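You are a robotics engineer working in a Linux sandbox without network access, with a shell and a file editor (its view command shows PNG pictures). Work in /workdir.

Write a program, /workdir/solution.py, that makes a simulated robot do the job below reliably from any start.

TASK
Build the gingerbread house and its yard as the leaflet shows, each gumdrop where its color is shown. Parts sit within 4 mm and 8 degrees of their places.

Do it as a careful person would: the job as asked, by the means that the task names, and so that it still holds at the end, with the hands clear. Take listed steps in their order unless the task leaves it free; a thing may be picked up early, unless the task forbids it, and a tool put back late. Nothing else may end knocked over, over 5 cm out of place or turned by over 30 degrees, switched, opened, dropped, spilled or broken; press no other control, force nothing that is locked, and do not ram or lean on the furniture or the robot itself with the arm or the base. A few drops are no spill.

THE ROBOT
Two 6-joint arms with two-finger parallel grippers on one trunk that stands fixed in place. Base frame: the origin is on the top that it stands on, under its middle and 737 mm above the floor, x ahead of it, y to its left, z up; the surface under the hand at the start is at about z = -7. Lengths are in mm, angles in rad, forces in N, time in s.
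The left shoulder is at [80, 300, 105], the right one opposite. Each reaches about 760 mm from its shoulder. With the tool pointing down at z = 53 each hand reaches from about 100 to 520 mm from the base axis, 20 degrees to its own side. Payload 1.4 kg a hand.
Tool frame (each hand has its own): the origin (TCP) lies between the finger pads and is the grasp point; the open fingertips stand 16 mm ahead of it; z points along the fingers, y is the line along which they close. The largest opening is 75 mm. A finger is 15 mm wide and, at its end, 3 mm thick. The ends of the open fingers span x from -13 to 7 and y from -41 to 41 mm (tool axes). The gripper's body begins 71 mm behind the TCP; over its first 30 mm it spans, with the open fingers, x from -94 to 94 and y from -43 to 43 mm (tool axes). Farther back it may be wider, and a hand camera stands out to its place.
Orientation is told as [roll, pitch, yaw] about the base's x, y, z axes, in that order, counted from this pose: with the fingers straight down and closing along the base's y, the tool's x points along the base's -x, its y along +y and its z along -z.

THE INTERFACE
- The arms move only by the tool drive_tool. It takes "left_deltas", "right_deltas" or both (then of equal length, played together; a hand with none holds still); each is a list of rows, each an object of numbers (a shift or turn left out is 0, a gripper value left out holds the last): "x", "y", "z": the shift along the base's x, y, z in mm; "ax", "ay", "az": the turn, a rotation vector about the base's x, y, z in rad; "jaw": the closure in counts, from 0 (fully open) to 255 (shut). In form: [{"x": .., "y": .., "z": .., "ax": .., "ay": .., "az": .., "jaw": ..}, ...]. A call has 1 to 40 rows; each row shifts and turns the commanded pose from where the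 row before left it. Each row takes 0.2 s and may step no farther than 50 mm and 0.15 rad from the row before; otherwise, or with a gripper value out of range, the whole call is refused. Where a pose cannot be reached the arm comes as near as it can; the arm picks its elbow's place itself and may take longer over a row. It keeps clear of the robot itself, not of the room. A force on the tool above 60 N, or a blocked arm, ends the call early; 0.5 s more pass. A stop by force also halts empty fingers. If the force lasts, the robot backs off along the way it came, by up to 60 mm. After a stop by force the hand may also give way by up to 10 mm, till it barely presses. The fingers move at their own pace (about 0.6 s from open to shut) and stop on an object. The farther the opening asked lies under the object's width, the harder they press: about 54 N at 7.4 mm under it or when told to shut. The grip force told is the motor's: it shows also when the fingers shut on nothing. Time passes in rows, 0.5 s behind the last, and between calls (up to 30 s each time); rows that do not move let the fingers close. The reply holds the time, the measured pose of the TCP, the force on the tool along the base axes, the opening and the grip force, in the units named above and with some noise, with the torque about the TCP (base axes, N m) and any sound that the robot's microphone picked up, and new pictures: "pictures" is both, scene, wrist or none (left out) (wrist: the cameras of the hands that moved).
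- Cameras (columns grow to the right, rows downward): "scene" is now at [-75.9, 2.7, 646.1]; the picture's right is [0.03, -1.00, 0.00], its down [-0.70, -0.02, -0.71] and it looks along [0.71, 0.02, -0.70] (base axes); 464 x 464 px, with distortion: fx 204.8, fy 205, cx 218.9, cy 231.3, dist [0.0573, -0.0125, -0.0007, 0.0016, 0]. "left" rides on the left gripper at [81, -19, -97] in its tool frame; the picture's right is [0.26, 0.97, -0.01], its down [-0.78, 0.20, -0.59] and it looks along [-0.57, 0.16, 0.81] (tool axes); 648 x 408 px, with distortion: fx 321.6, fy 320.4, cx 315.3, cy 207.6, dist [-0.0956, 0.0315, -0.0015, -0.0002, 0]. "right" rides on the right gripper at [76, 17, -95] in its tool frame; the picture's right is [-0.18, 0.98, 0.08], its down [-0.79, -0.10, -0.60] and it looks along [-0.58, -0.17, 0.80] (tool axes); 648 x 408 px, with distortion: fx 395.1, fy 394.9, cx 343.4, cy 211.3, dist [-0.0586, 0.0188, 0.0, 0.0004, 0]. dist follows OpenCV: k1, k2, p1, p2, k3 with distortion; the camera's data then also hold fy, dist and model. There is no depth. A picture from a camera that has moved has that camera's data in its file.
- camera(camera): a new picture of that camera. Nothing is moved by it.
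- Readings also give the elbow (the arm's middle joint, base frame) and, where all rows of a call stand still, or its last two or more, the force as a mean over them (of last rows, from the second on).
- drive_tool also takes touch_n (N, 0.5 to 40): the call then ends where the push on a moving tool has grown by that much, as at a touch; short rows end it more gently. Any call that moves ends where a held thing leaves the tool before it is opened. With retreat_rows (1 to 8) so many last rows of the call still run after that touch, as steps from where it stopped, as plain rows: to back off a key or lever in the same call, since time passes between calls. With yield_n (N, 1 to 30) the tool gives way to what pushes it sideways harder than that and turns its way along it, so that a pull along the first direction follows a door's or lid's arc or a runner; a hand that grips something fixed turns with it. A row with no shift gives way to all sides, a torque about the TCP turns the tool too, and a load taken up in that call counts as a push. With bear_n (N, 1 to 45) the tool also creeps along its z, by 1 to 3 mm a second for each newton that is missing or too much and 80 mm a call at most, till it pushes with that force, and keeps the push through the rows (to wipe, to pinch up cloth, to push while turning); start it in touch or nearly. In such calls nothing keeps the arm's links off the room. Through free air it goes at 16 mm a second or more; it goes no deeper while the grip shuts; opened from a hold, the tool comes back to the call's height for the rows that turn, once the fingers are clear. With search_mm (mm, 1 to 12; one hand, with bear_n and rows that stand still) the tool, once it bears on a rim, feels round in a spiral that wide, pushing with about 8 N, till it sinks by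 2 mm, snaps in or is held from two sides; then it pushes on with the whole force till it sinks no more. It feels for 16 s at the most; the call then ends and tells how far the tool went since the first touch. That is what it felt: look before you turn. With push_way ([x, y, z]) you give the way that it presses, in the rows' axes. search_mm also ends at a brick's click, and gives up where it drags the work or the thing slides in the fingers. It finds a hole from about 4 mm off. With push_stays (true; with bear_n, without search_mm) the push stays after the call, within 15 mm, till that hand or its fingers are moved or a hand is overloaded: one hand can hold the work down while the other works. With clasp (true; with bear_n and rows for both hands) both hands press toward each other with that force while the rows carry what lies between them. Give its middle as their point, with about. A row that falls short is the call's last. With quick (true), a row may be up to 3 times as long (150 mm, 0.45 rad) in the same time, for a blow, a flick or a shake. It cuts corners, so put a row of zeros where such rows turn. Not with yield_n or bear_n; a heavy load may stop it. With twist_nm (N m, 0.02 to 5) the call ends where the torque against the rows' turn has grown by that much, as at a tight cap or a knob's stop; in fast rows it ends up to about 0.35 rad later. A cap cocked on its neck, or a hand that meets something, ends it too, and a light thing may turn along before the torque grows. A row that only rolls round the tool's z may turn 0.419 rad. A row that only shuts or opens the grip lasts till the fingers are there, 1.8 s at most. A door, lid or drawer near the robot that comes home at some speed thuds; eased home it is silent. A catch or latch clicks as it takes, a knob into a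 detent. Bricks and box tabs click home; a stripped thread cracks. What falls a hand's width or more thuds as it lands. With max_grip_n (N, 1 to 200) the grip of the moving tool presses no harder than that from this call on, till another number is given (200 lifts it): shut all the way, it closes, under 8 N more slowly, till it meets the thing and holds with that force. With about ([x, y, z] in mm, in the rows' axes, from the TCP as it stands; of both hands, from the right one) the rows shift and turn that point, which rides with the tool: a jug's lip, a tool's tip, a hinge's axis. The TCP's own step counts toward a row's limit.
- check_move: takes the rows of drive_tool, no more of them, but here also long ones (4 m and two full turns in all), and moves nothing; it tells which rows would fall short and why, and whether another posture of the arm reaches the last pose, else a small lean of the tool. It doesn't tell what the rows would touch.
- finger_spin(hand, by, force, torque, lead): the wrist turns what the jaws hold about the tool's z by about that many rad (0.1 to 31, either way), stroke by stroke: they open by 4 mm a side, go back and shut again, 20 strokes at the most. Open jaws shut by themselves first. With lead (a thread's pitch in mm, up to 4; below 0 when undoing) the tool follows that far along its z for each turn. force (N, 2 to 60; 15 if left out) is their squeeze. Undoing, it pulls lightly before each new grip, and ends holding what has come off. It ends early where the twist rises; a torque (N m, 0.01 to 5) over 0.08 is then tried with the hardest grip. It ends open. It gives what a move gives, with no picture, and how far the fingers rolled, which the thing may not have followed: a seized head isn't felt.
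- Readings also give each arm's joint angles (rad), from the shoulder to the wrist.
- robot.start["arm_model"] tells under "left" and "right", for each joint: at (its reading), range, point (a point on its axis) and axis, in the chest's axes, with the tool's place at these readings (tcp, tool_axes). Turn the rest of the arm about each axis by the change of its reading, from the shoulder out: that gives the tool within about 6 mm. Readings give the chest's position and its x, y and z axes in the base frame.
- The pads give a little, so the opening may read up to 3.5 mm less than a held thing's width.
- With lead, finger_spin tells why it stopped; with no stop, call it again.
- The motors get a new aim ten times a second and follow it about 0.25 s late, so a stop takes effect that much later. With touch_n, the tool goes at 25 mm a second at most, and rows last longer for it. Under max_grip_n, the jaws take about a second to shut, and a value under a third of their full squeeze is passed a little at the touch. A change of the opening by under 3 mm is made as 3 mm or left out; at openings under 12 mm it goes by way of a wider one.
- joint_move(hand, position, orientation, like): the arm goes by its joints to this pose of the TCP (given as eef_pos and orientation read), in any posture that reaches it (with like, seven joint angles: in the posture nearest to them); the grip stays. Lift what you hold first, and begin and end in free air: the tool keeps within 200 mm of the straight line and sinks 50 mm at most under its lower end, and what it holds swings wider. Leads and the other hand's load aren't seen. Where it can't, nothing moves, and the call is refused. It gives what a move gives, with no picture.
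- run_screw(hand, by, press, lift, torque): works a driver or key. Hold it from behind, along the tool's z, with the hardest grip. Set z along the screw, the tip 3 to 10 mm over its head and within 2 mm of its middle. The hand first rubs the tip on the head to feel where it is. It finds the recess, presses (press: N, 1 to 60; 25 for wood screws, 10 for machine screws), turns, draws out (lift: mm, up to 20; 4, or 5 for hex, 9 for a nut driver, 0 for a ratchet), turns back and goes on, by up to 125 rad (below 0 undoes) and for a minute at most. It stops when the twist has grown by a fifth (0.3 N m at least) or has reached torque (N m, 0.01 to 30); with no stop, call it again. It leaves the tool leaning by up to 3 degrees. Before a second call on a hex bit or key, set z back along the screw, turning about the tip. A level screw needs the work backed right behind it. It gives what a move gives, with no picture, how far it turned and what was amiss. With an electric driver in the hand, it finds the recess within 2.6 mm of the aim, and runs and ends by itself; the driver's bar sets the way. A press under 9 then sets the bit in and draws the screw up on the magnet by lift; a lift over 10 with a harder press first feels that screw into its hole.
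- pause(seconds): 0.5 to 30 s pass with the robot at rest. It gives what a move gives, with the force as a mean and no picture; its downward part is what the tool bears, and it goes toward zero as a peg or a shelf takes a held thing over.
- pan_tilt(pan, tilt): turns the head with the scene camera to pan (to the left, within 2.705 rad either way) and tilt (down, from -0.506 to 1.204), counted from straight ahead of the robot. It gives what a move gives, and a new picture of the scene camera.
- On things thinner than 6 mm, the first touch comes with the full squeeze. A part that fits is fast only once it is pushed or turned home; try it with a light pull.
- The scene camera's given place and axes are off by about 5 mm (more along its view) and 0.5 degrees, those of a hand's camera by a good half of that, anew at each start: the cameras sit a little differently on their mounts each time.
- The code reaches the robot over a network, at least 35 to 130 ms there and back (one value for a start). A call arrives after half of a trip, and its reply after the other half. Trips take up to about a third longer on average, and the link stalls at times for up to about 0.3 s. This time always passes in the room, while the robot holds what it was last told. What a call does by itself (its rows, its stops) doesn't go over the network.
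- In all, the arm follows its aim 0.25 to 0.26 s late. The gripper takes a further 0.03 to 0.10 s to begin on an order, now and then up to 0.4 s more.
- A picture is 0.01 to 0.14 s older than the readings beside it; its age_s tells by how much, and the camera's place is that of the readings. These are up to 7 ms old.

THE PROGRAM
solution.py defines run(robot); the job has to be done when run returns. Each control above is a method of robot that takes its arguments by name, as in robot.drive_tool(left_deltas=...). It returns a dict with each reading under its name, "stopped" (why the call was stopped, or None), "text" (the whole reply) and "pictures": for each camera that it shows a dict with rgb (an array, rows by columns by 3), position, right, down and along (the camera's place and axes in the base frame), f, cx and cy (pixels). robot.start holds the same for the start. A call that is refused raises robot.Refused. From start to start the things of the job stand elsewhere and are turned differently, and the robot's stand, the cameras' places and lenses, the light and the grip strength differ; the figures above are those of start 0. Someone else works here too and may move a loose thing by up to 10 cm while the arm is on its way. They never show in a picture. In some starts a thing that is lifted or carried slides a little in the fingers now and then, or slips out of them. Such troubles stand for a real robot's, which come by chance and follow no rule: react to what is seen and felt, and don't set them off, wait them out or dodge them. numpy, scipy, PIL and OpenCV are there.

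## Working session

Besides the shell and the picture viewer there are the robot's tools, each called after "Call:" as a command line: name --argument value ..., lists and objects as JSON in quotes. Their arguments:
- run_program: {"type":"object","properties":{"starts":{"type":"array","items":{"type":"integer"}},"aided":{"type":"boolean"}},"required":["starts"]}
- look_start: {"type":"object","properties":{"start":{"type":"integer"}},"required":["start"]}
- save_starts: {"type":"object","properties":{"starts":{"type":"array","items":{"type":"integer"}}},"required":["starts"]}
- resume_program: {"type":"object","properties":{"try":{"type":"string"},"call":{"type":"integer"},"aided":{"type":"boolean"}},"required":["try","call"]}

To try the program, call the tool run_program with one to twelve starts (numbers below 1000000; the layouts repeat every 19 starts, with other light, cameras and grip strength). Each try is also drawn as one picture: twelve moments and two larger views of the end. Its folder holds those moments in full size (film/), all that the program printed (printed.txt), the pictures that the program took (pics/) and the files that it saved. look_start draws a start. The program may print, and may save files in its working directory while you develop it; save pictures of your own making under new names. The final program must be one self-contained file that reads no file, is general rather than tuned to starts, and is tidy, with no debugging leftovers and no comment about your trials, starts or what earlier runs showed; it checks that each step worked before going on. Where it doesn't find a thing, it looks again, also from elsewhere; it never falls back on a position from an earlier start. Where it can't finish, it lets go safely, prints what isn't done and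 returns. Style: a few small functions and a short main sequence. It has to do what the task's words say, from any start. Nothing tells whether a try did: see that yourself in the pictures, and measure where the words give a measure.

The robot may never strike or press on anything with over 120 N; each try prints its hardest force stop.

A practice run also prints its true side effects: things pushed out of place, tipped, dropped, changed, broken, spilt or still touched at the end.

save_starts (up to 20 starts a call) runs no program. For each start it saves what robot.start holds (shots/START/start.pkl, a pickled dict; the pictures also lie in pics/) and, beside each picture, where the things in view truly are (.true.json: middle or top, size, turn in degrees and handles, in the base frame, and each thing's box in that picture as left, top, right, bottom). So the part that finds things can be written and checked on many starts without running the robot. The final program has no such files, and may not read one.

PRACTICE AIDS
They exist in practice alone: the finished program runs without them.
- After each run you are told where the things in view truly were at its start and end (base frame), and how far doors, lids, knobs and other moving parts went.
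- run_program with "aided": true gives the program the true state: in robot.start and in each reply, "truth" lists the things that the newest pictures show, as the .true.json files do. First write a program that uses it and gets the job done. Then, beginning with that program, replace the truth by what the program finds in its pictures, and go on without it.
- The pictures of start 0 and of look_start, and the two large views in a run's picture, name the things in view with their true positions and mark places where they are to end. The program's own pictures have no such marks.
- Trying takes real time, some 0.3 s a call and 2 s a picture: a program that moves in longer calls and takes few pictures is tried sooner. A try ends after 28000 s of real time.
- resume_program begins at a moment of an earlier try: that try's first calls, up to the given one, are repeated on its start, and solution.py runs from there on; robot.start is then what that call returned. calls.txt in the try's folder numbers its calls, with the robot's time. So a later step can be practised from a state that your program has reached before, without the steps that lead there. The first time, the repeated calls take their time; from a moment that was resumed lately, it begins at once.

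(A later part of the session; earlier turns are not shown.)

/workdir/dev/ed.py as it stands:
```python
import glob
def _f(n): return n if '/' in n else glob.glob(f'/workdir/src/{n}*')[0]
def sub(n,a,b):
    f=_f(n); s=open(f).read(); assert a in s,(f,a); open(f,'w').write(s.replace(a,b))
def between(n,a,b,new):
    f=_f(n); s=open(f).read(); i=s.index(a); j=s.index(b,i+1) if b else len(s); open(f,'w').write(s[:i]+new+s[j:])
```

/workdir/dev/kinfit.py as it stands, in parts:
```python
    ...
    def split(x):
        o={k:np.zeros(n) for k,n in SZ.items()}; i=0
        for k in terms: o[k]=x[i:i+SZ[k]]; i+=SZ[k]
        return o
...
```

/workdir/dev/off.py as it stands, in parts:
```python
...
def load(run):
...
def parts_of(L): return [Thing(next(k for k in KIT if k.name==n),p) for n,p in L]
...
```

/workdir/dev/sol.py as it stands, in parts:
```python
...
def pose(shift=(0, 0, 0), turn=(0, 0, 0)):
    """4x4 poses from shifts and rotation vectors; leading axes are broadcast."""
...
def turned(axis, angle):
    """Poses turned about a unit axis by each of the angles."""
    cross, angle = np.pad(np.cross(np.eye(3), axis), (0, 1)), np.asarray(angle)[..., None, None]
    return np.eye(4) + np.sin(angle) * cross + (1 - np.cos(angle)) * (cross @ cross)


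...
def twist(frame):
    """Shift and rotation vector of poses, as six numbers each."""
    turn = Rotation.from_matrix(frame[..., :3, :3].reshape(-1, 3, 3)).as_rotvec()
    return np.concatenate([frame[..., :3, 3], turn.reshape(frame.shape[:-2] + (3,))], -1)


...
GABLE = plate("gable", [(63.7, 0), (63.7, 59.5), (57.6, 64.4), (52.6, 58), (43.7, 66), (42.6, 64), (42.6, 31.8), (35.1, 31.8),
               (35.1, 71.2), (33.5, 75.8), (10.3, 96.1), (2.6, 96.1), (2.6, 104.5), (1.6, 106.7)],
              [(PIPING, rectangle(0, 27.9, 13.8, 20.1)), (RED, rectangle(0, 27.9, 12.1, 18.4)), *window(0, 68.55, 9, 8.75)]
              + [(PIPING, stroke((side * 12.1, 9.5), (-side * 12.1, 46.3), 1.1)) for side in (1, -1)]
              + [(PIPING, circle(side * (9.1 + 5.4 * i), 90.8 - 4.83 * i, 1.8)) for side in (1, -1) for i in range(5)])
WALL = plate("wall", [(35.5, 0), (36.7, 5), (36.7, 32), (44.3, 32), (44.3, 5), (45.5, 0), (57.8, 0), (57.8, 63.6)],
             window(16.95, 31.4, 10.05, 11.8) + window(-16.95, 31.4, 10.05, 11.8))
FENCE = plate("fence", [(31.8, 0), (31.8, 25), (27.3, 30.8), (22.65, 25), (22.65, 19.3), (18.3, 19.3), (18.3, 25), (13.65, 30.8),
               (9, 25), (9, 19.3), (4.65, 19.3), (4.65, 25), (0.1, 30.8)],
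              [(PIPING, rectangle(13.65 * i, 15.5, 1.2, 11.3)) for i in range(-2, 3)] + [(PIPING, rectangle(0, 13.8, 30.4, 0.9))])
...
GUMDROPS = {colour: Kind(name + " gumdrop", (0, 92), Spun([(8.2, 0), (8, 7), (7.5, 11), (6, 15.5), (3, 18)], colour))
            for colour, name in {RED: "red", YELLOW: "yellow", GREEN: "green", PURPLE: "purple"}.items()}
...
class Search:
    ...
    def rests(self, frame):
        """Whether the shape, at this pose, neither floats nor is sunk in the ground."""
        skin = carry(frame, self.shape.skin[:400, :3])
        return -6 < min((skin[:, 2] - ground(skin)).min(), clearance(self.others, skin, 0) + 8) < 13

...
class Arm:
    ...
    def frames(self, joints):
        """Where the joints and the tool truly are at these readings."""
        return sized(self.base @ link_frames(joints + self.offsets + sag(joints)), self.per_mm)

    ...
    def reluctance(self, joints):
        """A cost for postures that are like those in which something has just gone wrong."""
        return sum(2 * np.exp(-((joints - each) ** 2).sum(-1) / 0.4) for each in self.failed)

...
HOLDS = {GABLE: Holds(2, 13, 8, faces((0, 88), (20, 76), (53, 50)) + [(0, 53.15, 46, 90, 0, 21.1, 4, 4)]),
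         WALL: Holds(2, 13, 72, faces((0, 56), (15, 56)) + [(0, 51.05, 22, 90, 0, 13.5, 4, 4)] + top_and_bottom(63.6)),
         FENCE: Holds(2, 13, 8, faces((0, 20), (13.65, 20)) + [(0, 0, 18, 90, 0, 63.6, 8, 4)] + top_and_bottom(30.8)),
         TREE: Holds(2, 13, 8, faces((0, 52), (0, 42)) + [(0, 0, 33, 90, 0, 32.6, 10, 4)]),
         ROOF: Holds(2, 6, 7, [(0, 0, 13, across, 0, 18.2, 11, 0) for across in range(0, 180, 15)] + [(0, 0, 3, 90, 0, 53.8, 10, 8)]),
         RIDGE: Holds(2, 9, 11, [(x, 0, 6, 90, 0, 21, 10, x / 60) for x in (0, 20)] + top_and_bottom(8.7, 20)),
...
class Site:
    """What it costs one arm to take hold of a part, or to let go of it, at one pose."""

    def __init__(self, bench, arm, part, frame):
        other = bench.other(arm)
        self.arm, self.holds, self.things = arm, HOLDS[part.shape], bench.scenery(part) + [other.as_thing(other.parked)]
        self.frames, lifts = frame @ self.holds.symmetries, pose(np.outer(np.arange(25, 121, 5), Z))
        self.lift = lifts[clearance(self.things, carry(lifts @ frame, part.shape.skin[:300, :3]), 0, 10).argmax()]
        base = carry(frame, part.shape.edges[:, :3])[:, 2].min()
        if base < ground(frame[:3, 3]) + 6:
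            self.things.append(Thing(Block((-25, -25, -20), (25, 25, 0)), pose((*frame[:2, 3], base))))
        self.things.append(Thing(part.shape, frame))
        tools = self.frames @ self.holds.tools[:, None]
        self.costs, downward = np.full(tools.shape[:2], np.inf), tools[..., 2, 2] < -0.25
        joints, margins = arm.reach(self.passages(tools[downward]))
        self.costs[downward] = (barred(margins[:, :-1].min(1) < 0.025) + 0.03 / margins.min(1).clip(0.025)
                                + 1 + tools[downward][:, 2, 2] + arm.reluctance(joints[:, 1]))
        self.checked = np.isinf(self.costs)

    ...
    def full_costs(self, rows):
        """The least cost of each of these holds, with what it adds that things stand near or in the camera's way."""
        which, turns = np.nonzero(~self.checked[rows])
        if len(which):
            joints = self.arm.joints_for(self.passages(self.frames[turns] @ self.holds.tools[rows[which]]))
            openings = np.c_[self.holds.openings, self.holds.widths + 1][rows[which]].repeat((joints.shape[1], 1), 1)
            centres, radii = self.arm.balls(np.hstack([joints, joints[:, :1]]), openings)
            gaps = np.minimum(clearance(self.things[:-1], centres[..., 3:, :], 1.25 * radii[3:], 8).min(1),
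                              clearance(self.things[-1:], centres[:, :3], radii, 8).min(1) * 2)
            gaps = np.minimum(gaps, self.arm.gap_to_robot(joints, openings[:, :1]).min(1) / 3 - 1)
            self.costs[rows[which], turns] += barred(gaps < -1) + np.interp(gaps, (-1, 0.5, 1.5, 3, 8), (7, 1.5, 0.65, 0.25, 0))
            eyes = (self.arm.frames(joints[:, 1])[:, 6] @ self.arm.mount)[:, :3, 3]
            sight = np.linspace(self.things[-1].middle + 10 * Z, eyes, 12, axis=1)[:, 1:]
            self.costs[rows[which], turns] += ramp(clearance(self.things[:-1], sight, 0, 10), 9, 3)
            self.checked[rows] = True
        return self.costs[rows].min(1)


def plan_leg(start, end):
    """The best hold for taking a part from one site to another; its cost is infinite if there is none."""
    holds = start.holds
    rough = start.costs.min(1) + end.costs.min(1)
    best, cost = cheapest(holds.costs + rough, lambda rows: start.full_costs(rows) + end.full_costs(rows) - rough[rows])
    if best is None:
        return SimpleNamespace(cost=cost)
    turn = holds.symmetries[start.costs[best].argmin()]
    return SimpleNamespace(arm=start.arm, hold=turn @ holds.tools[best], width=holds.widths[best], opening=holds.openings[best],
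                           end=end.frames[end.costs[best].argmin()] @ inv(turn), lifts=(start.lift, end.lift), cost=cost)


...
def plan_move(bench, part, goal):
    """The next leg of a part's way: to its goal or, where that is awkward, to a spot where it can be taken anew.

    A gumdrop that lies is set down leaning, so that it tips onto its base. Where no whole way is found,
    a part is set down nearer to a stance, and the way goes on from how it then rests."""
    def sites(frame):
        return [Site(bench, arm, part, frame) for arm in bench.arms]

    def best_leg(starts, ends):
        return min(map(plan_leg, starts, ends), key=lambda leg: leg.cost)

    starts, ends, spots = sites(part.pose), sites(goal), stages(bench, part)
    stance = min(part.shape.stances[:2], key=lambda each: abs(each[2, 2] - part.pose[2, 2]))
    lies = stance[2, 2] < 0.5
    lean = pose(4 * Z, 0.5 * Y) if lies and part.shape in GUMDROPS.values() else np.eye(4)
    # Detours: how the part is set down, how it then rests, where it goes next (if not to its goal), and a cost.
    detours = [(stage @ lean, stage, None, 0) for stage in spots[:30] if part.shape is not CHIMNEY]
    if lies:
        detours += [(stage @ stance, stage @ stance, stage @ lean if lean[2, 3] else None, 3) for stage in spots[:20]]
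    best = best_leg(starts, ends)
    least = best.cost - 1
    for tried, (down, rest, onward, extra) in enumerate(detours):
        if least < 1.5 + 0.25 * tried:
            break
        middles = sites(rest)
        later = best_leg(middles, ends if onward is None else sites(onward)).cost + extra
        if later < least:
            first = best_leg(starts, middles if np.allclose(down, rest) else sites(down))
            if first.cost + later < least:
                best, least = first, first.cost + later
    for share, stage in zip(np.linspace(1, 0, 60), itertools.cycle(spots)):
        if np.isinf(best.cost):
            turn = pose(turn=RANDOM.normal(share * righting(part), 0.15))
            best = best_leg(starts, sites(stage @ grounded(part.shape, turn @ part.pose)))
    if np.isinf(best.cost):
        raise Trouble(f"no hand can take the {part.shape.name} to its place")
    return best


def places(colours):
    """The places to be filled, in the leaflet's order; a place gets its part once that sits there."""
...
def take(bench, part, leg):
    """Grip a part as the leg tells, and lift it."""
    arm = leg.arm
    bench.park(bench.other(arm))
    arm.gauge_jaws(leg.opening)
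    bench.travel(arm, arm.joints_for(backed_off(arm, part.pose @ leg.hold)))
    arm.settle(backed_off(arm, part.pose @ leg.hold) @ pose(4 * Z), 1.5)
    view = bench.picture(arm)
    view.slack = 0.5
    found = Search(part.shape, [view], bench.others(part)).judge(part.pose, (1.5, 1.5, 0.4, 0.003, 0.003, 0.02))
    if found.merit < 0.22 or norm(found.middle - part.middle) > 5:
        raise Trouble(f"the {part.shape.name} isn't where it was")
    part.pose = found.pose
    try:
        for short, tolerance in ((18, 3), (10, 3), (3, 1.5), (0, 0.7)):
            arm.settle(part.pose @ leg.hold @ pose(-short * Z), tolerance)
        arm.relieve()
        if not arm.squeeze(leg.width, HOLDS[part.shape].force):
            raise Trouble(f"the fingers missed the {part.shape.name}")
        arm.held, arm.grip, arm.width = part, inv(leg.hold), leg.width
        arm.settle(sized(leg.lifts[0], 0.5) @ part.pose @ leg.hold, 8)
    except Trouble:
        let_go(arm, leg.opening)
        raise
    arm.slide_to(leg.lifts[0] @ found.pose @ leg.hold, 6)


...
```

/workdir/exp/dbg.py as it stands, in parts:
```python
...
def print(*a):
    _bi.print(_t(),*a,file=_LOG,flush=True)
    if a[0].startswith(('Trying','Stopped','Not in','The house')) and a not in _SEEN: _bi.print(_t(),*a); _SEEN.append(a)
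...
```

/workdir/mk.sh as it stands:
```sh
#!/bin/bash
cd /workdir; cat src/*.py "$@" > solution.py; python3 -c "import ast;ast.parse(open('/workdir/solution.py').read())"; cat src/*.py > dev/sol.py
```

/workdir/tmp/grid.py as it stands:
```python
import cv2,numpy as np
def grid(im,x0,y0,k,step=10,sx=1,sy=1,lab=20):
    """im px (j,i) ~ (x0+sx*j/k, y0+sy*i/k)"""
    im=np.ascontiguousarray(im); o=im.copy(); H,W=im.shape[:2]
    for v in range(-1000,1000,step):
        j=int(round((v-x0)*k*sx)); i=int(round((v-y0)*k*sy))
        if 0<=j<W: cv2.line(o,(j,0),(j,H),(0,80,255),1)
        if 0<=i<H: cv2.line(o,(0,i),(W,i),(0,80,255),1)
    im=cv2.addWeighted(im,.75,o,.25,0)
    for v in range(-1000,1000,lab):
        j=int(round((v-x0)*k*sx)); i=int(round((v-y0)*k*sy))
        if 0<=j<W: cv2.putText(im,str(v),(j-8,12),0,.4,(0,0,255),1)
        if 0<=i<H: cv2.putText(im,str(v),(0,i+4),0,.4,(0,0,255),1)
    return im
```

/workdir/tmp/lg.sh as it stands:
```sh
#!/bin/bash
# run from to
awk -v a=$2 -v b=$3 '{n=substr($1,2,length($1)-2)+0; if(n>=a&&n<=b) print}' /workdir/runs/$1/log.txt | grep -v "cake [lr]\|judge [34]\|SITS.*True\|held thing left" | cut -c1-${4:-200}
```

```bash
cd /workdir && cat src/50_arm.py; sed -n 1,16p src/35_kit.py
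```

```text
# ---------------------------------------------------------------- an arm

# Cross-sections of a finger in the tool's frame: z, the two ends in x, and the thickness.
FINGER = np.array([(16, 5, -8, 2.8), (0, 6, -23, 4.8), (-22, 7, -44, 11.5), (-36, 7.5, -62, 16.5),
                   (-48, 8, -92, 21), (-62, 8, -94, 23)])
PALM = grid((4, -94), (-42, 42), (-63, -100))
PARKED = np.array([0.15, -0.3, -0.05, -0.3, 0, 0])
MOST_TRIM = np.repeat((9, 0.06), 3)
JAW_STIFFNESS = 5.0
LOOSENED = "the held thing left the tool"


def finger_balls():
    """Balls (x, y, z, radius) that fill a finger whose pad lies at y = 0."""
    balls, z = [], 14.4
    while z > -62:
        rear, front, thickness = (np.interp(-z, -FINGER[:, 0], column) for column in FINGER.T[1:])
        radius = thickness / 2
        count = int((rear - front - thickness) / (radius + 2)) + 2
        balls += [(x, radius, z, radius) for x in np.linspace(rear - radius, front + radius, count)]
        z -= radius + 2.5
    return np.array(balls)


FINGER_BALLS = finger_balls()
GUARDS = [Thing(Block(low, high)) for low, high in GUARDED]
LINK_BALLS = {1: grid([0], [0], np.arange(0, 265, 44), [42]),
              2: np.linspace((20, 0, 60, 44), (245, 0, 60, 44), 6),
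              3: np.array([(0, 0, -37, 48), (0, 0, -74, 48), (50, 0, -70, 52)]),
              6: np.r_[grid((-14, -34, -56, -76), (-26, -9, 9, 26), [-80], [21]), grid([-44], [0], (-112, -140), [34])]}


class Arm:
    """One arm: its calibration against the cake board, its readings and its moves."""

    def __init__(self, robot, side, cake_pose):
        self.robot, self.side, self.reply = robot, side, robot.start
        self.parked = PARKED * (1 if side == "left" else (-1, 1, 1, 1, 1, 1))
        self.shoulder = pose(robot.start["chest position"] + robot.start["arm_model"][side]["point"][0] * (X + Y))
        self.aim = self.tool_reading()
        self.joints = self.meant = self.joints_read(self.aim)
        self.play, self.trimmed = 0.0, np.zeros(6)
        self.given_mount = inv(self.aim) @ View(robot.start["pictures"][side]).reading
        self.given_base = inv(cake_pose @ turned(Y, 0.017))
        self.sightings, self.failed = [], []
        self.held, self.grip, self.width, self.notch = None, np.eye(4), 0.0, 0.0
        self.cast, self.backdrop = np.zeros(3), None
        self.adopt(np.zeros(7), np.zeros(18))

    def adopt(self, shared, own):
        """Take over the errors that both arms share (cake pose, scale) and its own (base, camera, joints)."""
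        self.shared, self.own, self.per_mm, self.offsets = shared, own, 1 / (1 + shared[6]), own[12:]
        self.base = pose(shared[:3], shared[3:6]) @ self.given_base @ pose(own[:3], own[3:6]) @ self.shoulder
        self.mount = sized(self.given_mount @ pose(own[6:9], own[9:12]), self.per_mm)

    def tool_reading(self):
        turn = Rotation.from_euler("xyz", self.reply[self.side + "_orientation"]).as_rotvec()
        return pose(self.reply[self.side + "_eef_pos"], turn) @ FINGERS_DOWN

    def joints_read(self, reading):
        return joint_angles(inv(self.shoulder) @ reading)[0]

    def frames(self, joints):
        """Where the joints and the tool truly are at these readings."""
        return sized(self.base @ link_frames(joints + self.offsets + sag(joints)), self.per_mm)

    def reach(self, tools):
        """About which readings put the tool at these poses, and the margin to the arm's limits there."""
        joints, margin = joint_angles(inv(self.base) @ sized(tools, 1 / self.per_mm))
        joints = joints - self.offsets
        limits = np.minimum(joints - JOINT_RANGE[0], JOINT_RANGE[1] - joints).min(-1)
        return joints, np.minimum(np.minimum(margin + 0.1, limits), joints[..., 2] + 1.1)

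    def reluctance(self, joints):
        """A cost for postures that are like those in which something has just gone wrong."""
        return sum(2 * np.exp(-((joints - each) ** 2).sum(-1) / 0.4) for each in self.failed)

    def joints_for(self, tools):
        joints = self.reach(tools)[0]
        return joints - sag(joints)

    def balls(self, joints, opening, as_read=False):
        """Centres and radii of balls that fill the arm."""
        frames = sized(self.shoulder @ link_frames(joints), self.per_mm) if as_read else self.frames(joints)
        camera = np.linspace((*(self.mount[:3, 3] - 14 * self.mount[:3, 2]) / self.per_mm, 25), (0, 0, -115, 10), 4)
        groups = [(frames[..., link, :, :], balls) for link, balls in (*LINK_BALLS.items(), (6, camera))]
        for side in (1, -1):
            pad = frames[..., 6, :, :] @ pose(np.multiply.outer(side * self.per_mm * opening / 2, Y))
            groups.append((pad, FINGER_BALLS * (1, side, 1, 1)))
        return (np.concatenate([carry(frame, balls[:, :3] * self.per_mm) for frame, balls in groups], -2),
                np.concatenate([balls[:, 3] * self.per_mm for _, balls in groups]))

    def stand(self):
        """The trunk and this arm's foot."""
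        frame = sized(self.base @ inv(self.shoulder), self.per_mm)
        return [Thing(Block(*box * self.per_mm), frame) for box in (*TRUNK, *FOOT + self.shoulder[1, 3] * Y)]

    def gap_to_robot(self, joints, opening):
        """How near the arm comes to itself or to the robot's body, as the robot reckons it: by the bare readings."""
        centres, radii = (each / self.per_mm for each in self.balls(joints, opening, as_read=True))
        hand_to_upper_arm = norm(centres[..., 16:38, None, :] - centres[..., None, :7, :], axis=-1) - radii[16:38, None] - radii[:7]
        return np.minimum(hand_to_upper_arm.min((-1, -2)), clearance(GUARDS, centres[..., 3:, :], radii[3:], 30))

    def body(self, joints):
        """Balls that fill the arm and what it holds."""
        centres, radii = self.balls(joints, self.opening)
        if self.held:
            load = carry(self.frames(joints)[..., 6, :, :] @ self.grip, self.held.shape.skin[:150, :3])
            return np.concatenate([centres, load], -2), np.pad(radii, (0, load.shape[-2]), constant_values=2)
        return centres, radii

    def as_thing(self, joints, swell=1.0):
        centres, radii = self.balls(joints, self.opening)
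        return Thing(Balls(centres, swell * radii))

    def hulls(self):
        """Corners of convex bodies that make up the hand and the forearm as they stand now."""
        frames = self.frames(self.true_joints)
        for side in (1, -1):
            sections = [grid(ends, side * (self.opening / 2 + np.array([0, thick])), [z]) for z, *ends, thick in FINGER]
            yield from (carry(frames[6], np.r_[pair] * self.per_mm) for pair in zip(sections, sections[1:]))
        yield carry(frames[6], PALM * self.per_mm)
        for link, balls in LINK_BALLS.items():
            yield from (carry(frames[link], ball[:3] + ball[3] * unit(grid(*[(-1, 0, 1)] * 3))) for ball in balls if ball[3] > 30)

    @property
    def true_joints(self):
        return self.joints - self.play * np.eye(6)[0]

    @property
    def tool(self):
        return self.frames(self.true_joints)[6]

    @property
    def opening(self):
        return self.reply[self.side + "_opening"]

    @property
    def grip_force(self):
        return self.reply[self.side + "_grip_force"]

    def note(self, reading):
        joints = self.joints_read(reading)
        self.play = np.clip(self.play + joints[0] - self.joints[0], -SHOULDER_PLAY, SHOULDER_PLAY)
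        self.joints = joints
        if self.held:
            self.held.pose = self.tool @ self.grip

    def add_sighting(self, view, information):
        doubt = inv(information / 2 + 1e-6 * np.eye(6)) + np.diag([0.3] * 3 + [0.001] * 3) ** 2
        self.sightings.append((view.joints, view.pose, np.linalg.cholesky(inv(doubt)).T))

    def misfits(self):
        """By how many standard deviations the calibration misses each measured camera pose."""
        if not self.sightings:
            return np.zeros(0)
        joints, measured, roots = map(np.array, zip(*self.sightings))
        return np.einsum("nij,nj->ni", roots, twist(inv(measured) @ self.frames(joints)[:, 6] @ self.mount)).ravel()

    def picture(self):
        view = View(self.robot.camera(camera=self.side)["pictures"][self.side])
        self.note(view.reading @ inv(self.given_mount))
        view.arm, view.joints, view.pose = self, self.true_joints, self.tool @ self.mount
        view.cast, view.backdrop = self.cast, self.backdrop
        return view

    def sees_held(self):
        """Whether the held part, which may be gripped too lightly to be felt, is still seen between the fingers."""
        view = self.picture()
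        for corners in self.hulls():
            view.cover(corners)
        found = Search(self.held.shape, [view], []).judge(self.held.pose, SETTLED)
        return found.fit.quality > 0.22 and norm(found.middle - self.held.middle) < 3

    def send(self, rows):
        """Play rows of drive_tool; gives the reason if the arm was stopped or fell short."""
        for first in range(0, len(rows), 40):
            before = self.opening
            self.reply = self.robot.drive_tool(**{self.side + "_deltas": rows[first:first + 40]})
            self.note(self.tool_reading())
            stop = self.reply["stopped"] or next((words for words in ("out of reach", "short by") if words in self.reply["text"]), "")
            if stop:
                self.aim, self.trimmed = self.tool_reading(), np.zeros(6)
            shut = LOOSENED in stop and self.grip_force > 30 and self.opening < before - 0.3
            if self.held and (shut or self.grip_force < 0.4 and not self.sees_held()):
                part, self.held = self.held, None
                raise Trouble(f"the {part.shape.name} slipped out of the fingers")
            if stop:
                return stop
        return ""

    def rows_for(self, path):
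        """Rows that take the joints through a path, leading each by as much as its friction holds it back."""
        lead, leads = np.zeros(6), []
        for change in np.diff(np.r_[[self.true_joints], path], axis=0):
            lead = (lead + 3 * change).clip(-FRICTION_LAG, FRICTION_LAG)
            leads.append(lead)
        aims = np.r_[[self.aim], self.shoulder @ link_frames(path + leads)[:, 6]]
        return [dict(zip(("x", "y", "z", "ax", "ay", "az"), map(float, step))) for step in step_between(aims[:-1], aims[1:])], aims[-1]

    def follow(self, path):
        """Go through a path, and on from where a light grip has ended the call; False if the arm was stopped."""
        self.meant = path[-1]
        for _ in range(8):
            rows, self.aim = self.rows_for(path)
            stop = self.send(rows + [{}])
            if LOOSENED not in stop:
                break
            path = path[norm(path - self.joints, axis=1).argmin():]
        return not stop

    def trim(self, share):
        """Make up in later moves for a share of what the arm now lies off the place that was meant."""
        meant, reached = self.shoulder @ link_frames(np.array([self.meant, self.true_joints]))[:, 6]
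        trimmed = (self.trimmed + share * step_between(meant, reached)).clip(-MOST_TRIM, MOST_TRIM)
        self.aim, self.trimmed = stepped(self.aim, trimmed - self.trimmed), trimmed

    def swing_through(self, stops, pace=1.0):
        """Go through these readings along straight lines in joint space, easing in and out of each."""
        path = [self.joints]
        for stop in stops:
            tools = link_frames(np.linspace(path[-1], stop, 13))[:, 6]
            steps = step_between(tools[:-1], tools[1:]) * 12
            rows = int(max(norm(steps[:, :3], axis=1).max() / 29, norm(steps[:, 3:], axis=1).max() / 0.09) / pace) + 2
            path.extend(path[-1] + np.outer(0.5 - 0.5 * np.cos(np.pi * np.arange(1, rows + 1) / rows), stop - path[-1]))
        return self.follow(np.array(path[1:]))

    def slide_to(self, tool, stride=8.0):
        """Take the tool to a pose along a straight line."""
        start = self.tool
        step = step_between(start, tool)
        rows = int(max(norm(step[:3]) / stride, norm(step[3:]) / 0.06)) + 1
        return self.follow(self.joints_for(stepped(start, np.linspace(0, step, rows + 1)[1:])))

    def settle(self, tool, tolerance=0.7):
        """Slide to a pose, and make up for the joints' softness till the readings agree with it."""
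        for _ in range(5):
            stopped = not self.slide_to(tool)
            miss = norm(step_between(self.tool, tool) * (1, 1, 0.8, 30, 30, 30))
            if stopped or miss > 8:
                raise Trouble(f"the {self.side} hand doesn't get to its place")
            self.trim(0.3 if miss < 1.5 else 0.6)
            if miss < tolerance or self.reply[self.side + "_wrist_force"][2] > 3:
                break

    def relieve(self):
        """Rise till the fingertips bear on nothing; else they would stick there and then snap shut."""
        for _ in range(6):
            self.send([{}] * 4)
            if self.reply[self.side + "_mean force"][2] < 1.2:
                break
            self.trimmed[2] -= 1.5
            self.send([{"z": 1.5}])

    def set_jaws(self, opening):
        """The jaws go by whole millimetres from where they stand; the notch is one of the openings that they can reach."""
        self.notch = self.opening if self.grip_force > 2 else self.notch + max(self.grip_force - 0.15, 0) / JAW_STIFFNESS
        self.send([{"jaw": float(np.clip(255 * (1 - opening / 75), 0, 255))}])

    def gauge_jaws(self, opening):
        """Set the jaws in free air, and find their notch finer than it reads, by how they round half a millimetre."""
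        self.set_jaws(opening + 11)
        self.notch = self.opening
        for doubt in (0.11, 0.055):
            self.set_jaws(self.notch - 3.5)
            made = round(self.notch - self.opening)
            self.notch += doubt * np.sign(made - 3.5) - made
        self.set_jaws(opening)

    def squeeze(self, width, force):
        """Shut the fingers a little farther each time, till they press a part of this width with about this force.

        Jaws that are left half a millimetre short of what is asked would go on to a hard grip, so each step is asked
        as wide as it can be. A soft part is first nudged into the middle."""
        wide, nudges = self.opening, 3 * (force < 3)
        aim = width / self.per_mm - 0.7 - force / 7 + nudges
        for _ in range(5 + nudges):
            aim = self.notch + round(aim - self.notch)
            self.set_jaws(aim + 0.36)
            if self.grip_force >= min(force - 0.7, 9):
                return 1.5 < self.opening * self.per_mm < width + 2.5
            self.set_jaws(wide)
            aim -= 0.8
        return False


SHARED_SIGMA = np.r_[[15] * 3, 0.01, 0.01, 0.05, 0.04]
OWN_SIGMA = np.r_[10, 6, 4, [0.005] * 3, [3] * 3, [0.005] * 3, 0.015, 0.01, 0.015, [0.04] * 3]


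def calibrate(arms):
    """Fit the cake's pose, the kit's scale and both arms' errors to the camera poses measured so far."""
    def misfit(errors):
        for arm, own in zip(arms, errors[7:].reshape(2, -1)):
            arm.adopt(errors[:7], own)
        return np.concatenate([arm.misfits() for arm in arms])

    errors, sigma = np.r_[arms[0].shared, arms[0].own, arms[1].own], np.r_[SHARED_SIGMA, OWN_SIGMA, OWN_SIGMA]
    for _ in range(2):
        now = misfit(errors)
        slopes = np.transpose([misfit(errors + step) - now for step in np.diag(sigma * 1e-3)]) / (sigma * 1e-3)
        wanted, weights = slopes @ errors - now, np.ones(len(now))
        for _ in range(6):
            errors = solve(slopes, wanted, weights, sigma)[0]
            weights = (1 / (1 + ((slopes @ errors - wanted).reshape(-1, 6) ** 2).mean(1) / 3)).repeat(6)
    return np.sqrt((misfit(errors).reshape(-1, 6) ** 2).mean(1))


# ---------------------------------------------------------------- the kit

WOOD_Z, TABLE_Z = -8.0, -20.0
# The robot's trunk and an arm's foot, and the boxes in the base frame that the robot keeps its arms out of.
TRUNK = np.array([((-200, -60, -20), (0, 60, 800)), ((-60, -45, -20), (56, 45, 155)), ((-150, -60, 560), (40, 60, 800))])
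FOOT = np.array([((20, -35, -20), (95, 35, 140)), ((20, -110, -20), (99, 110, 1))])
GUARDED = [*TRUNK] + [((20, y - half, -20), (x, y + half, top)) for y in (300, -300) for x, half, top in ((118, 42, 140), (102, 115, 56))]
ROOM_WALLS = [((-700, 540, -20), (900, 700, 900)), ((350, -900, -20), (800, 700, 900))]
FIXTURES = [((-600, -900, -200), (600, 900, -20)), ((-125, -424, -50), (193, 424, -8)), ((-110.7, -130, -50), (110.7, 130, 0))]
RACKS = ([((x + side - 3, near, -20), (x + side + 3, far, 4)) for x, side in grid((-64, 4.5, 71.5, 138.5), (-6.5, 6.5))
          for near, far in ((203, 261), (346, 385))]
         + [((x - 25, y - 4, -20), (x + 25, y + 4, 0.5)) for x, y in grid((-63, 22), (-193, -261))]
         + [((96, y - 4, -20), (125, y + 4, 0.5)) for y in (-203, -251)] + [((111, -346, -20), (131, -326, 4))])
STOCK = [((-150, 125, -20), (200, 480, 100)), ((-200, -520, -20), (220, 0, 35))]
LEAFLET = pose((203, 0, TABLE_Z), 0.61 * Y)
```

```bash
cd /workdir && export OMP_NUM_THREADS=1; PYTHONPATH=dev python3 - <<'E'
from ed import *
sub('70','''    """What it costs one arm to take hold of a part, or to let go of it, at one pose."""

    def __init__(self, bench, arm, part, frame):''','''    """What it costs one arm to take hold of a part, or to let go of it, at one pose; the fingers may come a little askew."""

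    def __init__(self, bench, arm, part, frame, askew):''')
sub('70','''        tools = self.frames @ self.holds.tools[:, None]
''','''        self.tools = self.holds.tools @ turned(X, askew)
        tools = self.frames @ self.tools[:, None]
''')
sub('70','self.frames[turns] @ self.holds.tools[rows[which]]','self.frames[turns] @ self.tools[rows[which]]')
sub('70','''    return SimpleNamespace(arm=start.arm, hold=turn @ holds.tools[best], width=holds.widths[best], opening=holds.openings[best],
                           end=end.frames[end.costs[best].argmin()] @ inv(turn), lifts=(start.lift, end.lift), cost=cost)''',
'''    return SimpleNamespace(arm=start.arm, hold=turn @ start.tools[best], grip=inv(turn @ end.tools[best]),
                           width=holds.widths[best], opening=holds.openings[best], lifts=(start.lift, end.lift),
                           end=end.frames[end.costs[best].argmin()] @ inv(turn), cost=cost)''')
sub('70','''    def sites(frame):
        return [Site(bench, arm, part, frame) for arm in bench.arms]''','''    def sites(frame, askew=0.0):
        return [Site(bench, arm, part, frame, askew) for arm in bench.arms]''')
sub('70','''    for share, stage in zip(np.linspace(1, 0, 60)''','''    for askew in (0.06, -0.06, 0.12, -0.12):
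        if np.isinf(best.cost) and not lies:
            best = best_leg(sites(part.pose, askew), ends)
    for share, stage in zip(np.linspace(1, 0, 60)''')
sub('70','''    A gumdrop that lies is set down leaning, so that it tips onto its base. Where no whole way is found,
    a part is set down nearer to a stance, and the way goes on from how it then rests."""''','''    A gumdrop that lies is set down leaning, so that it tips onto its base. A plate that stands too far away for a square
    grip is taken a little askew. Where no whole way is found, a part is set down nearer to a stance."""''')
sub('80','part, inv(leg.hold), leg.width','part, leg.grip, leg.width')
E
./mk.sh exp/dbg.py; cat > tmp/t65.py <<'E'
import sys; sys.path[:0]=['dev','tmp']
from off import *
B,S,V=load('049_start123'); B.parts=parts_of([s for s in S if s['call']>=362][0]['parts'])
for a in B.arms: a.joints=a.parked
part=[p for p in B.parts if p.shape is GABLE][-1]; goal=places(GUMDROPS)[1].goal; P=part.pose
for dx in (-10,-5,0,5,10,15,20,25,30,40):
    part.pose=pose(dx*X)@P
    try: l=plan_move(B,part,goal); print(dx,l.arm.side,l.cost,l.hold[:3,3],twist(l.grip@l.hold)[3],l.end[:3,3])
    except Trouble as e: print(dx,e)
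E
python3 tmp/t65.py; python3 - <<'E'
import sys,json,glob; sys.path[:0]=['dev','tmp']
from off import *
for s in range(19):
    o=[]
    for k in (s,s+19):
        T={}
        for f in glob.glob(f'shots/{k}/pics/*.true.json'):
            J=json.load(open(f)); J=J if isinstance(J,list) else J.get('things',J)
            for t in J:
                if any(n in t['name'] for n in('gable','gingerbread wall','fence','tree')): T[tuple(t['centre'])]=t['name'].split()[-1]
        o.append(sorted([(round(np.hypot(c[0]-80,c[1]-300)),n) for c,n in T.items()])[-3:])
    print(s,*o)
E
```

```text
-10 left 2.287204007687918 [-0.   48.47 53.67] 0.0 [-11.65   0.     0.  ]
-5 left 2.40913843952264 [-0.   47.9  52.83] 0.0 [-11.65   0.     0.  ]
0 left 1.5162362196884525 [-0.   48.47 53.67] 0.05999999999999999 [-11.65   0.     0.  ]
5 left 1.7169688891112258 [-0.   47.9  52.83] 0.059999999999999984 [-11.65   0.     0.  ]
10 left 2.020619366343686 [-0.   47.9  52.83] 0.059999999999999984 [-11.65   0.     0.  ]
15 left 2.28913841800593 [-0.   48.47 53.67] 0.05999999999999999 [-11.65   0.     0.  ]
20 left 2.4636698717042353 [-0.   47.9  52.83] 0.059999999999999984 [-11.65   0.     0.  ]
25 left 14.835813899454262 [-6.64 53.15 59.36] 0.059999999999999984 [-11.65   0.     0.  ]
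30 left 14.836943460080919 [-6.64 53.15 59.36] 0.059999999999999984 [-11.65   0.     0.  ]
40 left 14.83950627182957 [-6.64 53.15 59.36] 0.059999999999999984 [-11.65   0.     0.  ]
0 [(403, 'fence'), (406, 'gable'), (460, 'fence')] [(403, 'fence'), (406, 'gable'), (460, 'fence')]
1 [(303, 'fence'), (336, 'gable'), (363, 'fence')] [(303, 'fence'), (336, 'gable'), (363, 'fence')]
2 [(323, 'gable'), (366, 'fence'), (372, 'gable')] [(323, 'gable'), (366, 'fence'), (372, 'gable')]
3 [(336, 'gable'), (372, 'fence'), (424, 'gable')] [(336, 'gable'), (372, 'fence'), (424, 'gable')]
4 [(350, 'fence'), (384, 'gable'), (396, 'fence')] [(350, 'fence'), (384, 'gable'), (396, 'fence')]
5 [(345, 'gable'), (374, 'fence'), (395, 'gable')] [(345, 'gable'), (374, 'fence'), (395, 'gable')]
6 [(267, 'gable'), (337, 'fence'), (367, 'gable')] [(267, 'gable'), (337, 'fence'), (367, 'gable')]
7 [(339, 'gable'), (379, 'fence'), (434, 'gable')] [(339, 'gable'), (379, 'fence'), (434, 'gable')]
8 [(284, 'gable'), (350, 'gable'), (362, 'fence')] [(284, 'gable'), (350, 'gable'), (362, 'fence')]
9 [(418, 'fence'), (437, 'gable'), (463, 'fence')] [(418, 'fence'), (437, 'gable'), (463, 'fence')]
10 [(269, 'fence'), (336, 'fence'), (346, 'gable')] [(269, 'fence'), (336, 'fence'), (346, 'gable')]
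11 [(355, 'fence'), (411, 'gable'), (424, 'fence')] [(355, 'fence'), (411, 'gable'), (424, 'fence')]
12 [(277, 'gable'), (330, 'gable'), (373, 'fence')] [(277, 'gable'), (330, 'gable'), (373, 'fence')]
13 [(284, 'fence'), (329, 'gable'), (368, 'fence')] [(284, 'fence'), (329, 'gable'), (368, 'fence')]
14 [(317, 'gable'), (402, 'gable'), (422, 'fence')] [(317, 'gable'), (402, 'gable'), (422, 'fence')]
15 [(305, 'fence'), (331, 'fence'), (332, 'gable')] [(305, 'fence'), (331, 'fence'), (332, 'gable')]
16 [(314, 'fence'), (351, 'fence'), (354, 'gable')] [(314, 'fence'), (351, 'fence'), (354, 'gable')]
17 [(332, 'gable'), (394, 'gable'), (396, 'fence')] [(332, 'gable'), (394, 'gable'), (396, 'fence')]
18 [(335, 'gable'), (380, 'gable'), (400, 'fence')] [(335, 'gable'), (380, 'gable'), (400, 'fence')]
```

```bash
cd /workdir && export OMP_NUM_THREADS=1; PYTHONPATH=dev python3 - <<'E'
from ed import *
sub('70','''    for askew in (0.06, -0.06, 0.12, -0.12):
        if np.isinf(best.cost) and not lies:
            best = best_leg(sites(part.pose, askew), ends)
''','')
sub('70','''    best = best_leg(starts, ends)
''','''    best = best_leg(starts, ends)
    if best.cost > 4 and not lies and len(HOLDS[part.shape].symmetries) == 2:
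        starts += [site for askew in (0.06, -0.06, 0.12, -0.12) for site in sites(part.pose, askew)]
        best = best_leg(starts, ends)
''')
sub('70','map(plan_leg, starts, ends)','map(plan_leg, starts, itertools.cycle(ends))')
sub('70','arm.reluctance(joints[:, 1]))','arm.reluctance(joints[:, 1]) + 40 * abs(askew))')
E
./mk.sh exp/dbg.py; python3 tmp/t65.py; cat > exp/askew.py <<'E'

_Site=Site
class Site(_Site):
    def __init__(s,bench,arm,part,frame,askew):
        super().__init__(bench,arm,part,frame,askew)
        if frame is part.pose and part.shape in (GABLE,WALL,FENCE) and abs(askew)<0.1: s.costs+=9
_places=places
def places(c):
    p=_places(c); return p[:4]+p[8:10]
E
./mk.sh exp/askew.py exp/dbg.py
```

```text
-10 left 2.287204007687918 [-0.   48.47 53.67] 0.0 [-11.65   0.     0.  ]
-5 left 2.40913843952264 [-0.   47.9  52.83] 0.0 [-11.65   0.     0.  ]
0 left 3.9162362196884524 [-0.   48.47 53.67] 0.05999999999999999 [-11.65   0.     0.  ]
5 left 4.116968889111225 [-0.   47.9  52.83] 0.059999999999999984 [-11.65   0.     0.  ]
10 left 4.420619366343686 [-0.   47.9  52.83] 0.059999999999999984 [-11.65   0.     0.  ]
15 left 4.68913841800593 [-0.   48.47 53.67] 0.05999999999999999 [-11.65   0.     0.  ]
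20 left 4.863669871704236 [-0.   47.9  52.83] 0.059999999999999984 [-11.65   0.     0.  ]
25 left 6.24576145932476 [-0.   48.47 53.67] 0.12000000000000001 [-11.65   0.     0.  ]
30 left 6.388881111869049 [-0.   48.47 53.67] 0.12000000000000001 [-11.65   0.     0.  ]
40 left 7.230109193080798 [-0.   47.9  52.83] 0.12000000000000001 [-11.65   0.     0.  ]
```

Call:
run_program --starts '[123,7]'

```text
start 123: the program ran to its end; ended at 981 s after 472 calls; force stops 0; side effects: none; picture: runs/051_start123/film.png
truly, at the start (base frame, mm): gingerbread gable middle [450.0, 278.0, 60.0], turned 84.0 degrees; gingerbread wall middle [329.0, 284.0, 39.0], turned 83.0 degrees; gingerbread fence middle [484.0, 406.0, 22.0], turned 99.0 degrees; gingerbread tree middle [354.0, 423.0, 42.0], turned 70.0 degrees; gingerbread roof middle [275.0, -144.0, 25.0], turned 89.0 degrees; gingerbread gable middle [516.0, 271.0, 60.0], turned 84.0 degrees; gingerbread wall middle [363.0, 290.0, 39.0], turned 85.0 degrees; gingerbread fence middle [531.0, 403.0, 22.0], turned 84.0 degrees; gingerbread tree middle [397.0, 409.0, 42.0], turned 80.0 degrees; gingerbread roof middle [360.0, -151.0, 25.0], turned 73.0 degrees; chocolate ridge middle [446.0, -163.0, 20.0], turned -124.0 degrees; wafer chimney middle [365.0, -251.0, 28.0], turned 99.0 degrees; red gumdrop middle [515.0, -151.0, 16.0], turned -157.0 degrees; green gumdrop middle [194.0, -82.0, 3.0], turned -100.0 degrees; yellow gumdrop middle [427.0, -353.0, 16.0], turned 66.0 degrees; purple gumdrop middle [484.0, -273.0, 16.0], turned -121.0 degrees
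truly, at the end (base frame, mm): gingerbread gable middle [422.0, 51.0, 68.0], turned 84.0 degrees; gingerbread wall middle [378.0, 17.0, 46.0], turned -7.0 degrees; gingerbread fence middle [276.0, 146.0, 30.0], turned 83.0 degrees; gingerbread tree middle [354.0, 423.0, 42.0], turned 70.0 degrees; gingerbread roof middle [275.0, -144.0, 25.0], turned 89.0 degrees; gingerbread gable middle [342.0, 60.0, 68.0], turned 84.0 degrees; gingerbread wall middle [386.0, 93.0, 46.0], turned -7.0 degrees; gingerbread fence middle [259.0, -9.0, 30.0], turned 83.0 degrees; gingerbread tree middle [398.0, 409.0, 42.0], turned 80.0 degrees; gingerbread roof middle [361.0, -151.0, 25.0], turned 73.0 degrees; chocolate ridge middle [446.0, -163.0, 20.0], turned -124.0 degrees; wafer chimney middle [365.0, -251.0, 28.0], turned 99.0 degrees; green gumdrop middle [194.0, -82.0, 3.0], turned -100.0 degrees; yellow gumdrop middle [427.0, -353.0, 16.0], turned 66.0 degrees; marzipan pumpkin middle [234.0, -378.0, 9.0], turned -147.0 degrees; iced cake board middle [354.0, 59.0, 15.0], turned -96.0 degrees
[132] Trying again: the left hand doesn't get to its place.
[472] The house and its yard are built.

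start 7: the program ran to its end; ended at 809 s after 408 calls; force stops 0; side effects: none; picture: runs/051_start7/film.png
truly, at the start (base frame, mm): gingerbread gable middle [388.0, 158.0, 63.0], turned 85.0 degrees; gingerbread wall middle [285.0, 166.0, 41.0], turned 81.0 degrees; gingerbread fence middle [390.0, 306.0, 25.0], turned 100.0 degrees; gingerbread tree middle [262.0, 339.0, 44.0], turned 87.0 degrees; gingerbread roof middle [254.0, -271.0, 27.0], turned 89.0 degrees; gingerbread gable middle [491.0, 160.0, 63.0], turned 95.0 degrees; gingerbread wall middle [320.0, 169.0, 41.0], turned 90.0 degrees; gingerbread fence middle [459.0, 310.0, 25.0], turned 73.0 degrees; gingerbread tree middle [344.0, 309.0, 44.0], turned 87.0 degrees; gingerbread roof middle [344.0, -294.0, 27.0], turned 91.0 degrees; chocolate ridge middle [431.0, -284.0, 22.0], turned 82.0 degrees; wafer chimney middle [188.0, -329.0, 30.0], turned 130.0 degrees; red gumdrop middle [480.0, -445.0, 18.0], turned -43.0 degrees; yellow gumdrop middle [402.0, -467.0, 18.0], turned -4.0 degrees; purple gumdrop middle [361.0, -379.0, 18.0], turned 143.0 degrees; marzipan pumpkin middle [294.0, -407.0, 22.0], turned 162.0 degrees
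truly, at the end (base frame, mm): gingerbread gable middle [388.0, -66.0, 71.0], turned 86.0 degrees; gingerbread wall middle [350.0, -24.0, 49.0], turned -4.0 degrees; gingerbread fence middle [233.0, 24.0, 33.0], turned 87.0 degrees; gingerbread tree middle [262.0, 339.0, 44.0], turned 87.0 degrees; gingerbread roof middle [254.0, -271.0, 27.0], turned 89.0 degrees; gingerbread gable middle [306.0, -61.0, 71.0], turned 86.0 degrees; gingerbread wall middle [344.0, -103.0, 49.0], turned -3.0 degrees; gingerbread fence middle [223.0, -136.0, 33.0], turned -93.0 degrees; gingerbread tree middle [344.0, 309.0, 44.0], turned 87.0 degrees; gingerbread roof middle [344.0, -294.0, 27.0], turned 91.0 degrees; chocolate ridge middle [431.0, -284.0, 22.0], turned 82.0 degrees; wafer chimney middle [189.0, -329.0, 30.0], turned 130.0 degrees; red gumdrop middle [480.0, -445.0, 18.0], turned -43.0 degrees; yellow gumdrop middle [402.0, -467.0, 18.0], turned -4.0 degrees; purple gumdrop middle [361.0, -379.0, 18.0], turned 143.0 degrees; marzipan pumpkin middle [294.0, -407.0, 22.0], turned 162.0 degrees
[408] The house and its yard are built.
```

```bash
cd /workdir && tmp/lg.sh 051_start123 90 500 170 | grep -v INSPECT | head -50; echo; tmp/lg.sh 051_start7 90 500 170 | grep "PLAN\|held\|grip" | head -32
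```

```text
[106] FOUND 17 pictures 41 chimney [  43.9 -309.    12.7]
[109] leaflet (3, 5, 4, 6)
[116]   PLAN left cost 5.3 to [69.3  0.   0. ] hold [-0.   1.1 93.7] tilts 21 21
[123]    judge 1 (-2.4 0.1 -0.0 | 0.0 -0.0 -0.6) q0.58 m0.48
[129]    grip True w6.0 5.8/13.2
[132] Trying again: the left hand doesn't get to its place.
[152]   PLAN left cost 5.5 to [69.3  0.   0. ] hold [-0.  -1.1 93.7] tilts 21 21
[159]    judge 1 (-0.2 -0.0 -0.0 | -0.0 -0.0 -0.3) q0.53 m0.47
[168]    grip True w6.0 5.3/14.5
[175]    held 2 (1.1 1.3 3.0 | 0.3 -0.0 -0.0) q0.52 m0.49
[181]    held 2 (-0.4 -0.9 -0.8 | -0.2 -0.0 -0.0) q0.54 m0.60
[188]    held 2 (0.1 0.2 0.2 | 0.0 -0.0 -0.0) q0.55 m0.61
[195]    held 2 (0.2 0.1 -0.1 | 0.2 -0.0 -0.0) q0.56 m0.59
[199]    lower -0.1,-0.1,4.2/-0 0.0,-0.1,0.4/0 0.1,0.0,-0.1/1
[203]    judge 2 (0.7 0.2 -0.4 | 0.3 -0.1 -0.4) q0.57 m0.61
[210]   PLAN left cost 6.1 to [-11.7   0.    0. ] hold [ -0.  -49.2  54.4] tilts 12 12
[217]    judge 1 (-2.0 0.8 -0.1 | 0.0 -0.0 0.1) q0.54 m0.47
[223]    grip True w6.0 5.4/14.7
[230]    held 2 (0.8 -2.1 1.0 | -0.4 -0.0 -0.0) q0.53 m0.55
[235]    held 2 (0.3 0.3 0.1 | -0.1 -0.0 -0.0) q0.51 m0.64
[239]    lower 0.1,0.0,6.2/0 0.1,0.1,1.5/1 0.6,-0.5,-0.1/3
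[243]    judge 2 (1.2 0.4 -0.1 | -0.0 -1.0 -0.6) q0.50 m0.63
[254]   PLAN left cost 5.5 to [ 28.8 -38.9   0. ] hold [ 0.   4.5 59.7] tilts 21 21
[262]    judge 1 (-0.9 0.2 0.0 | -0.0 -0.0 -0.6) q0.58 m0.39
[270]    grip True w6.0 5.3/14.7
[278]    held 2 (-0.6 -0.1 3.3 | 0.0 -0.1 -0.0) q0.52 m0.50
[283]    held 2 (0.2 0.1 -0.5 | 0.0 -0.2 0.0) q0.48 m0.52
[305]    lower -1.0,0.3,68.8/0 -1.1,0.5,63.9/0 -0.5,1.5,59.7/-0 -0.1,-0.7,55.4/0 -0.0,0.7,50.5/0 -0.2,-0.1,46.1/0 -0.2,-0.3,43.8/0 0.0,0.0,38.5/-1 0.1,-0.1,34.4/-1 -0.2,0
[309]    judge 2 (-0.3 0.9 -1.8 | 1.4 0.7 -0.0) q0.55 m0.54
[316]   PLAN left cost 6.1 to [28.8 38.9  0. ] hold [-0.   4.5 59.7] tilts 21 21
[323]    judge 1 (-0.5 0.1 -0.0 | -0.0 -0.0 -0.5) q0.57 m0.44
[331]    grip True w6.0 5.4/10.4
[338]    held 2 (1.4 0.4 1.2 | 0.0 -0.4 0.0) q0.52 m0.52
[345]    held 2 (0.2 0.2 -0.0 | 0.0 -0.2 0.0) q0.52 m0.53
[365]    lower 0.1,0.1,70.8/-0 0.2,-0.0,68.2/-0 -0.8,0.1,64.0/-0 0.9,-0.2,59.8/0 -0.8,0.3,54.3/-1 0.0,0.3,50.1/-1 -0.5,0.2,45.5/0 0.7,-0.2,42.1/0 0.2,-0.2,38.5/0 -0.3,0.1
[369]    judge 2 (-0.2 1.0 -2.0 | 1.6 0.4 -0.0) q0.53 m0.21
[376]   PLAN left cost 5.4 to [-88.7  79.    0. ] hold [-0.  -1.5 32. ] tilts 7 7
[383]    judge 1 (-0.3 -0.1 -0.0 | 0.0 -0.0 -0.2) q0.46 m0.60
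[390]    grip True w6.0 5.2/10.1
[397]    held 2 (-0.8 -0.1 0.2 | 0.1 -0.0 -0.0) q0.53 m0.72
[401]    held 2 (-0.2 -0.2 -0.8 | -0.1 0.0 -0.0) q0.54 m0.72
[406]    lower -0.3,0.0,7.2/-1 -0.7,0.5,3.1/0 0.0,-0.0,0.5/2 0.1,-0.2,0.6/1
[410]    judge 2 (1.6 0.6 -0.7 | 0.6 -2.5 0.4) q0.45 m0.69
[417]   PLAN left cost 5.6 to [-88.7 -79.    0. ] hold [-0.  -1.5 32. ] tilts 7 7
[425]    judge 1 (-0.1 -0.6 -0.0 | 0.0 -0.0 0.2) q0.45 m0.53
[431]    grip True w6.0 4.9/12.2
[438]    held 2 (-0.6 -0.7 1.5 | 0.2 -0.0 0.0) q0.53 m0.68
[445]    held 2 (-0.2 0.9 -0.5 | -0.1 -0.0 -0.0) q0.49 m0.66
[450]    held 2 (-0.2 -0.1 -0.3 | 0.3 0.0 -0.0) q0.49 m0.68
[455]    lower 0.5,-0.8,6.7/-0 -0.2,0.5,2.7/-0 -0.1,0.3,0.4/2

[100]    grip True w6.1 5.6/9.7
[107]    held 2 (0.1 0.7 1.3 | 0.1 -0.0 0.0) q0.65 m0.57
[113]    held 2 (0.0 -0.1 -0.3 | 0.1 -0.0 0.0) q0.66 m0.59
[133]   PLAN left cost 5.2 to [-11.7   0.    0. ] hold [-0.  -4.5 91.7] tilts 21 21
[151]    grip True w6.1 5.4/12.2
[158]    held 2 (-1.8 1.7 0.6 | 0.7 -0.0 0.0) q0.64 m0.61
[164]    held 2 (1.4 0.9 -0.3 | 0.0 -0.0 0.0) q0.65 m0.62
[171]    held 2 (-0.7 -0.5 -0.1 | 0.0 -0.0 0.0) q0.65 m0.61
[190]   PLAN right cost 6.6 to [ 28.8 -38.9   0. ] hold [ 0.   6.2 62.8] tilts 31 31
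[210]    grip True w6.1 5.4/8.0 5.3/12.8
[217]    held 2 (-1.6 0.4 0.2 | -0.0 0.6 -0.1) q0.48 m0.56
[221]    held 2 (-0.4 0.2 1.4 | -0.0 0.6 -0.0) q0.52 m0.61
[254]   PLAN right cost 5.7 to [28.8 38.9  0. ] hold [-0.   4.5 59.7] tilts 21 21
[272]    grip True w6.1 5.3/12.9
[279]    held 2 (-1.5 0.8 1.0 | -0.0 0.0 -0.0) q0.48 m0.54
[283]    held 2 (-0.0 0.0 0.2 | -0.0 0.1 -0.0) q0.49 m0.49
[318]   PLAN left cost 5.4 to [-88.7  79.    0. ] hold [ 0.   1.5 32. ] tilts 7 7
[332]    grip True w6.1 5.4/13.1
[339]    held 2 (-1.2 0.6 2.3 | -0.5 -0.0 0.0) q0.70 m0.70
[346]    held 2 (0.1 -0.2 -0.6 | 0.1 -0.0 -0.0) q0.66 m0.71
[361]   PLAN left cost 5.5 to [-88.7 -79.    0. ] hold [-0.  -3.6 31.6] tilts 12 12
[375]    grip True w6.1 5.4/13.5
[383]    held 2 (-0.5 -1.6 2.0 | -0.5 -0.0 0.0) q0.64 m0.54
[387]    held 2 (-0.4 -0.2 0.7 | 0.3 0.0 0.0) q0.62 m0.57
```

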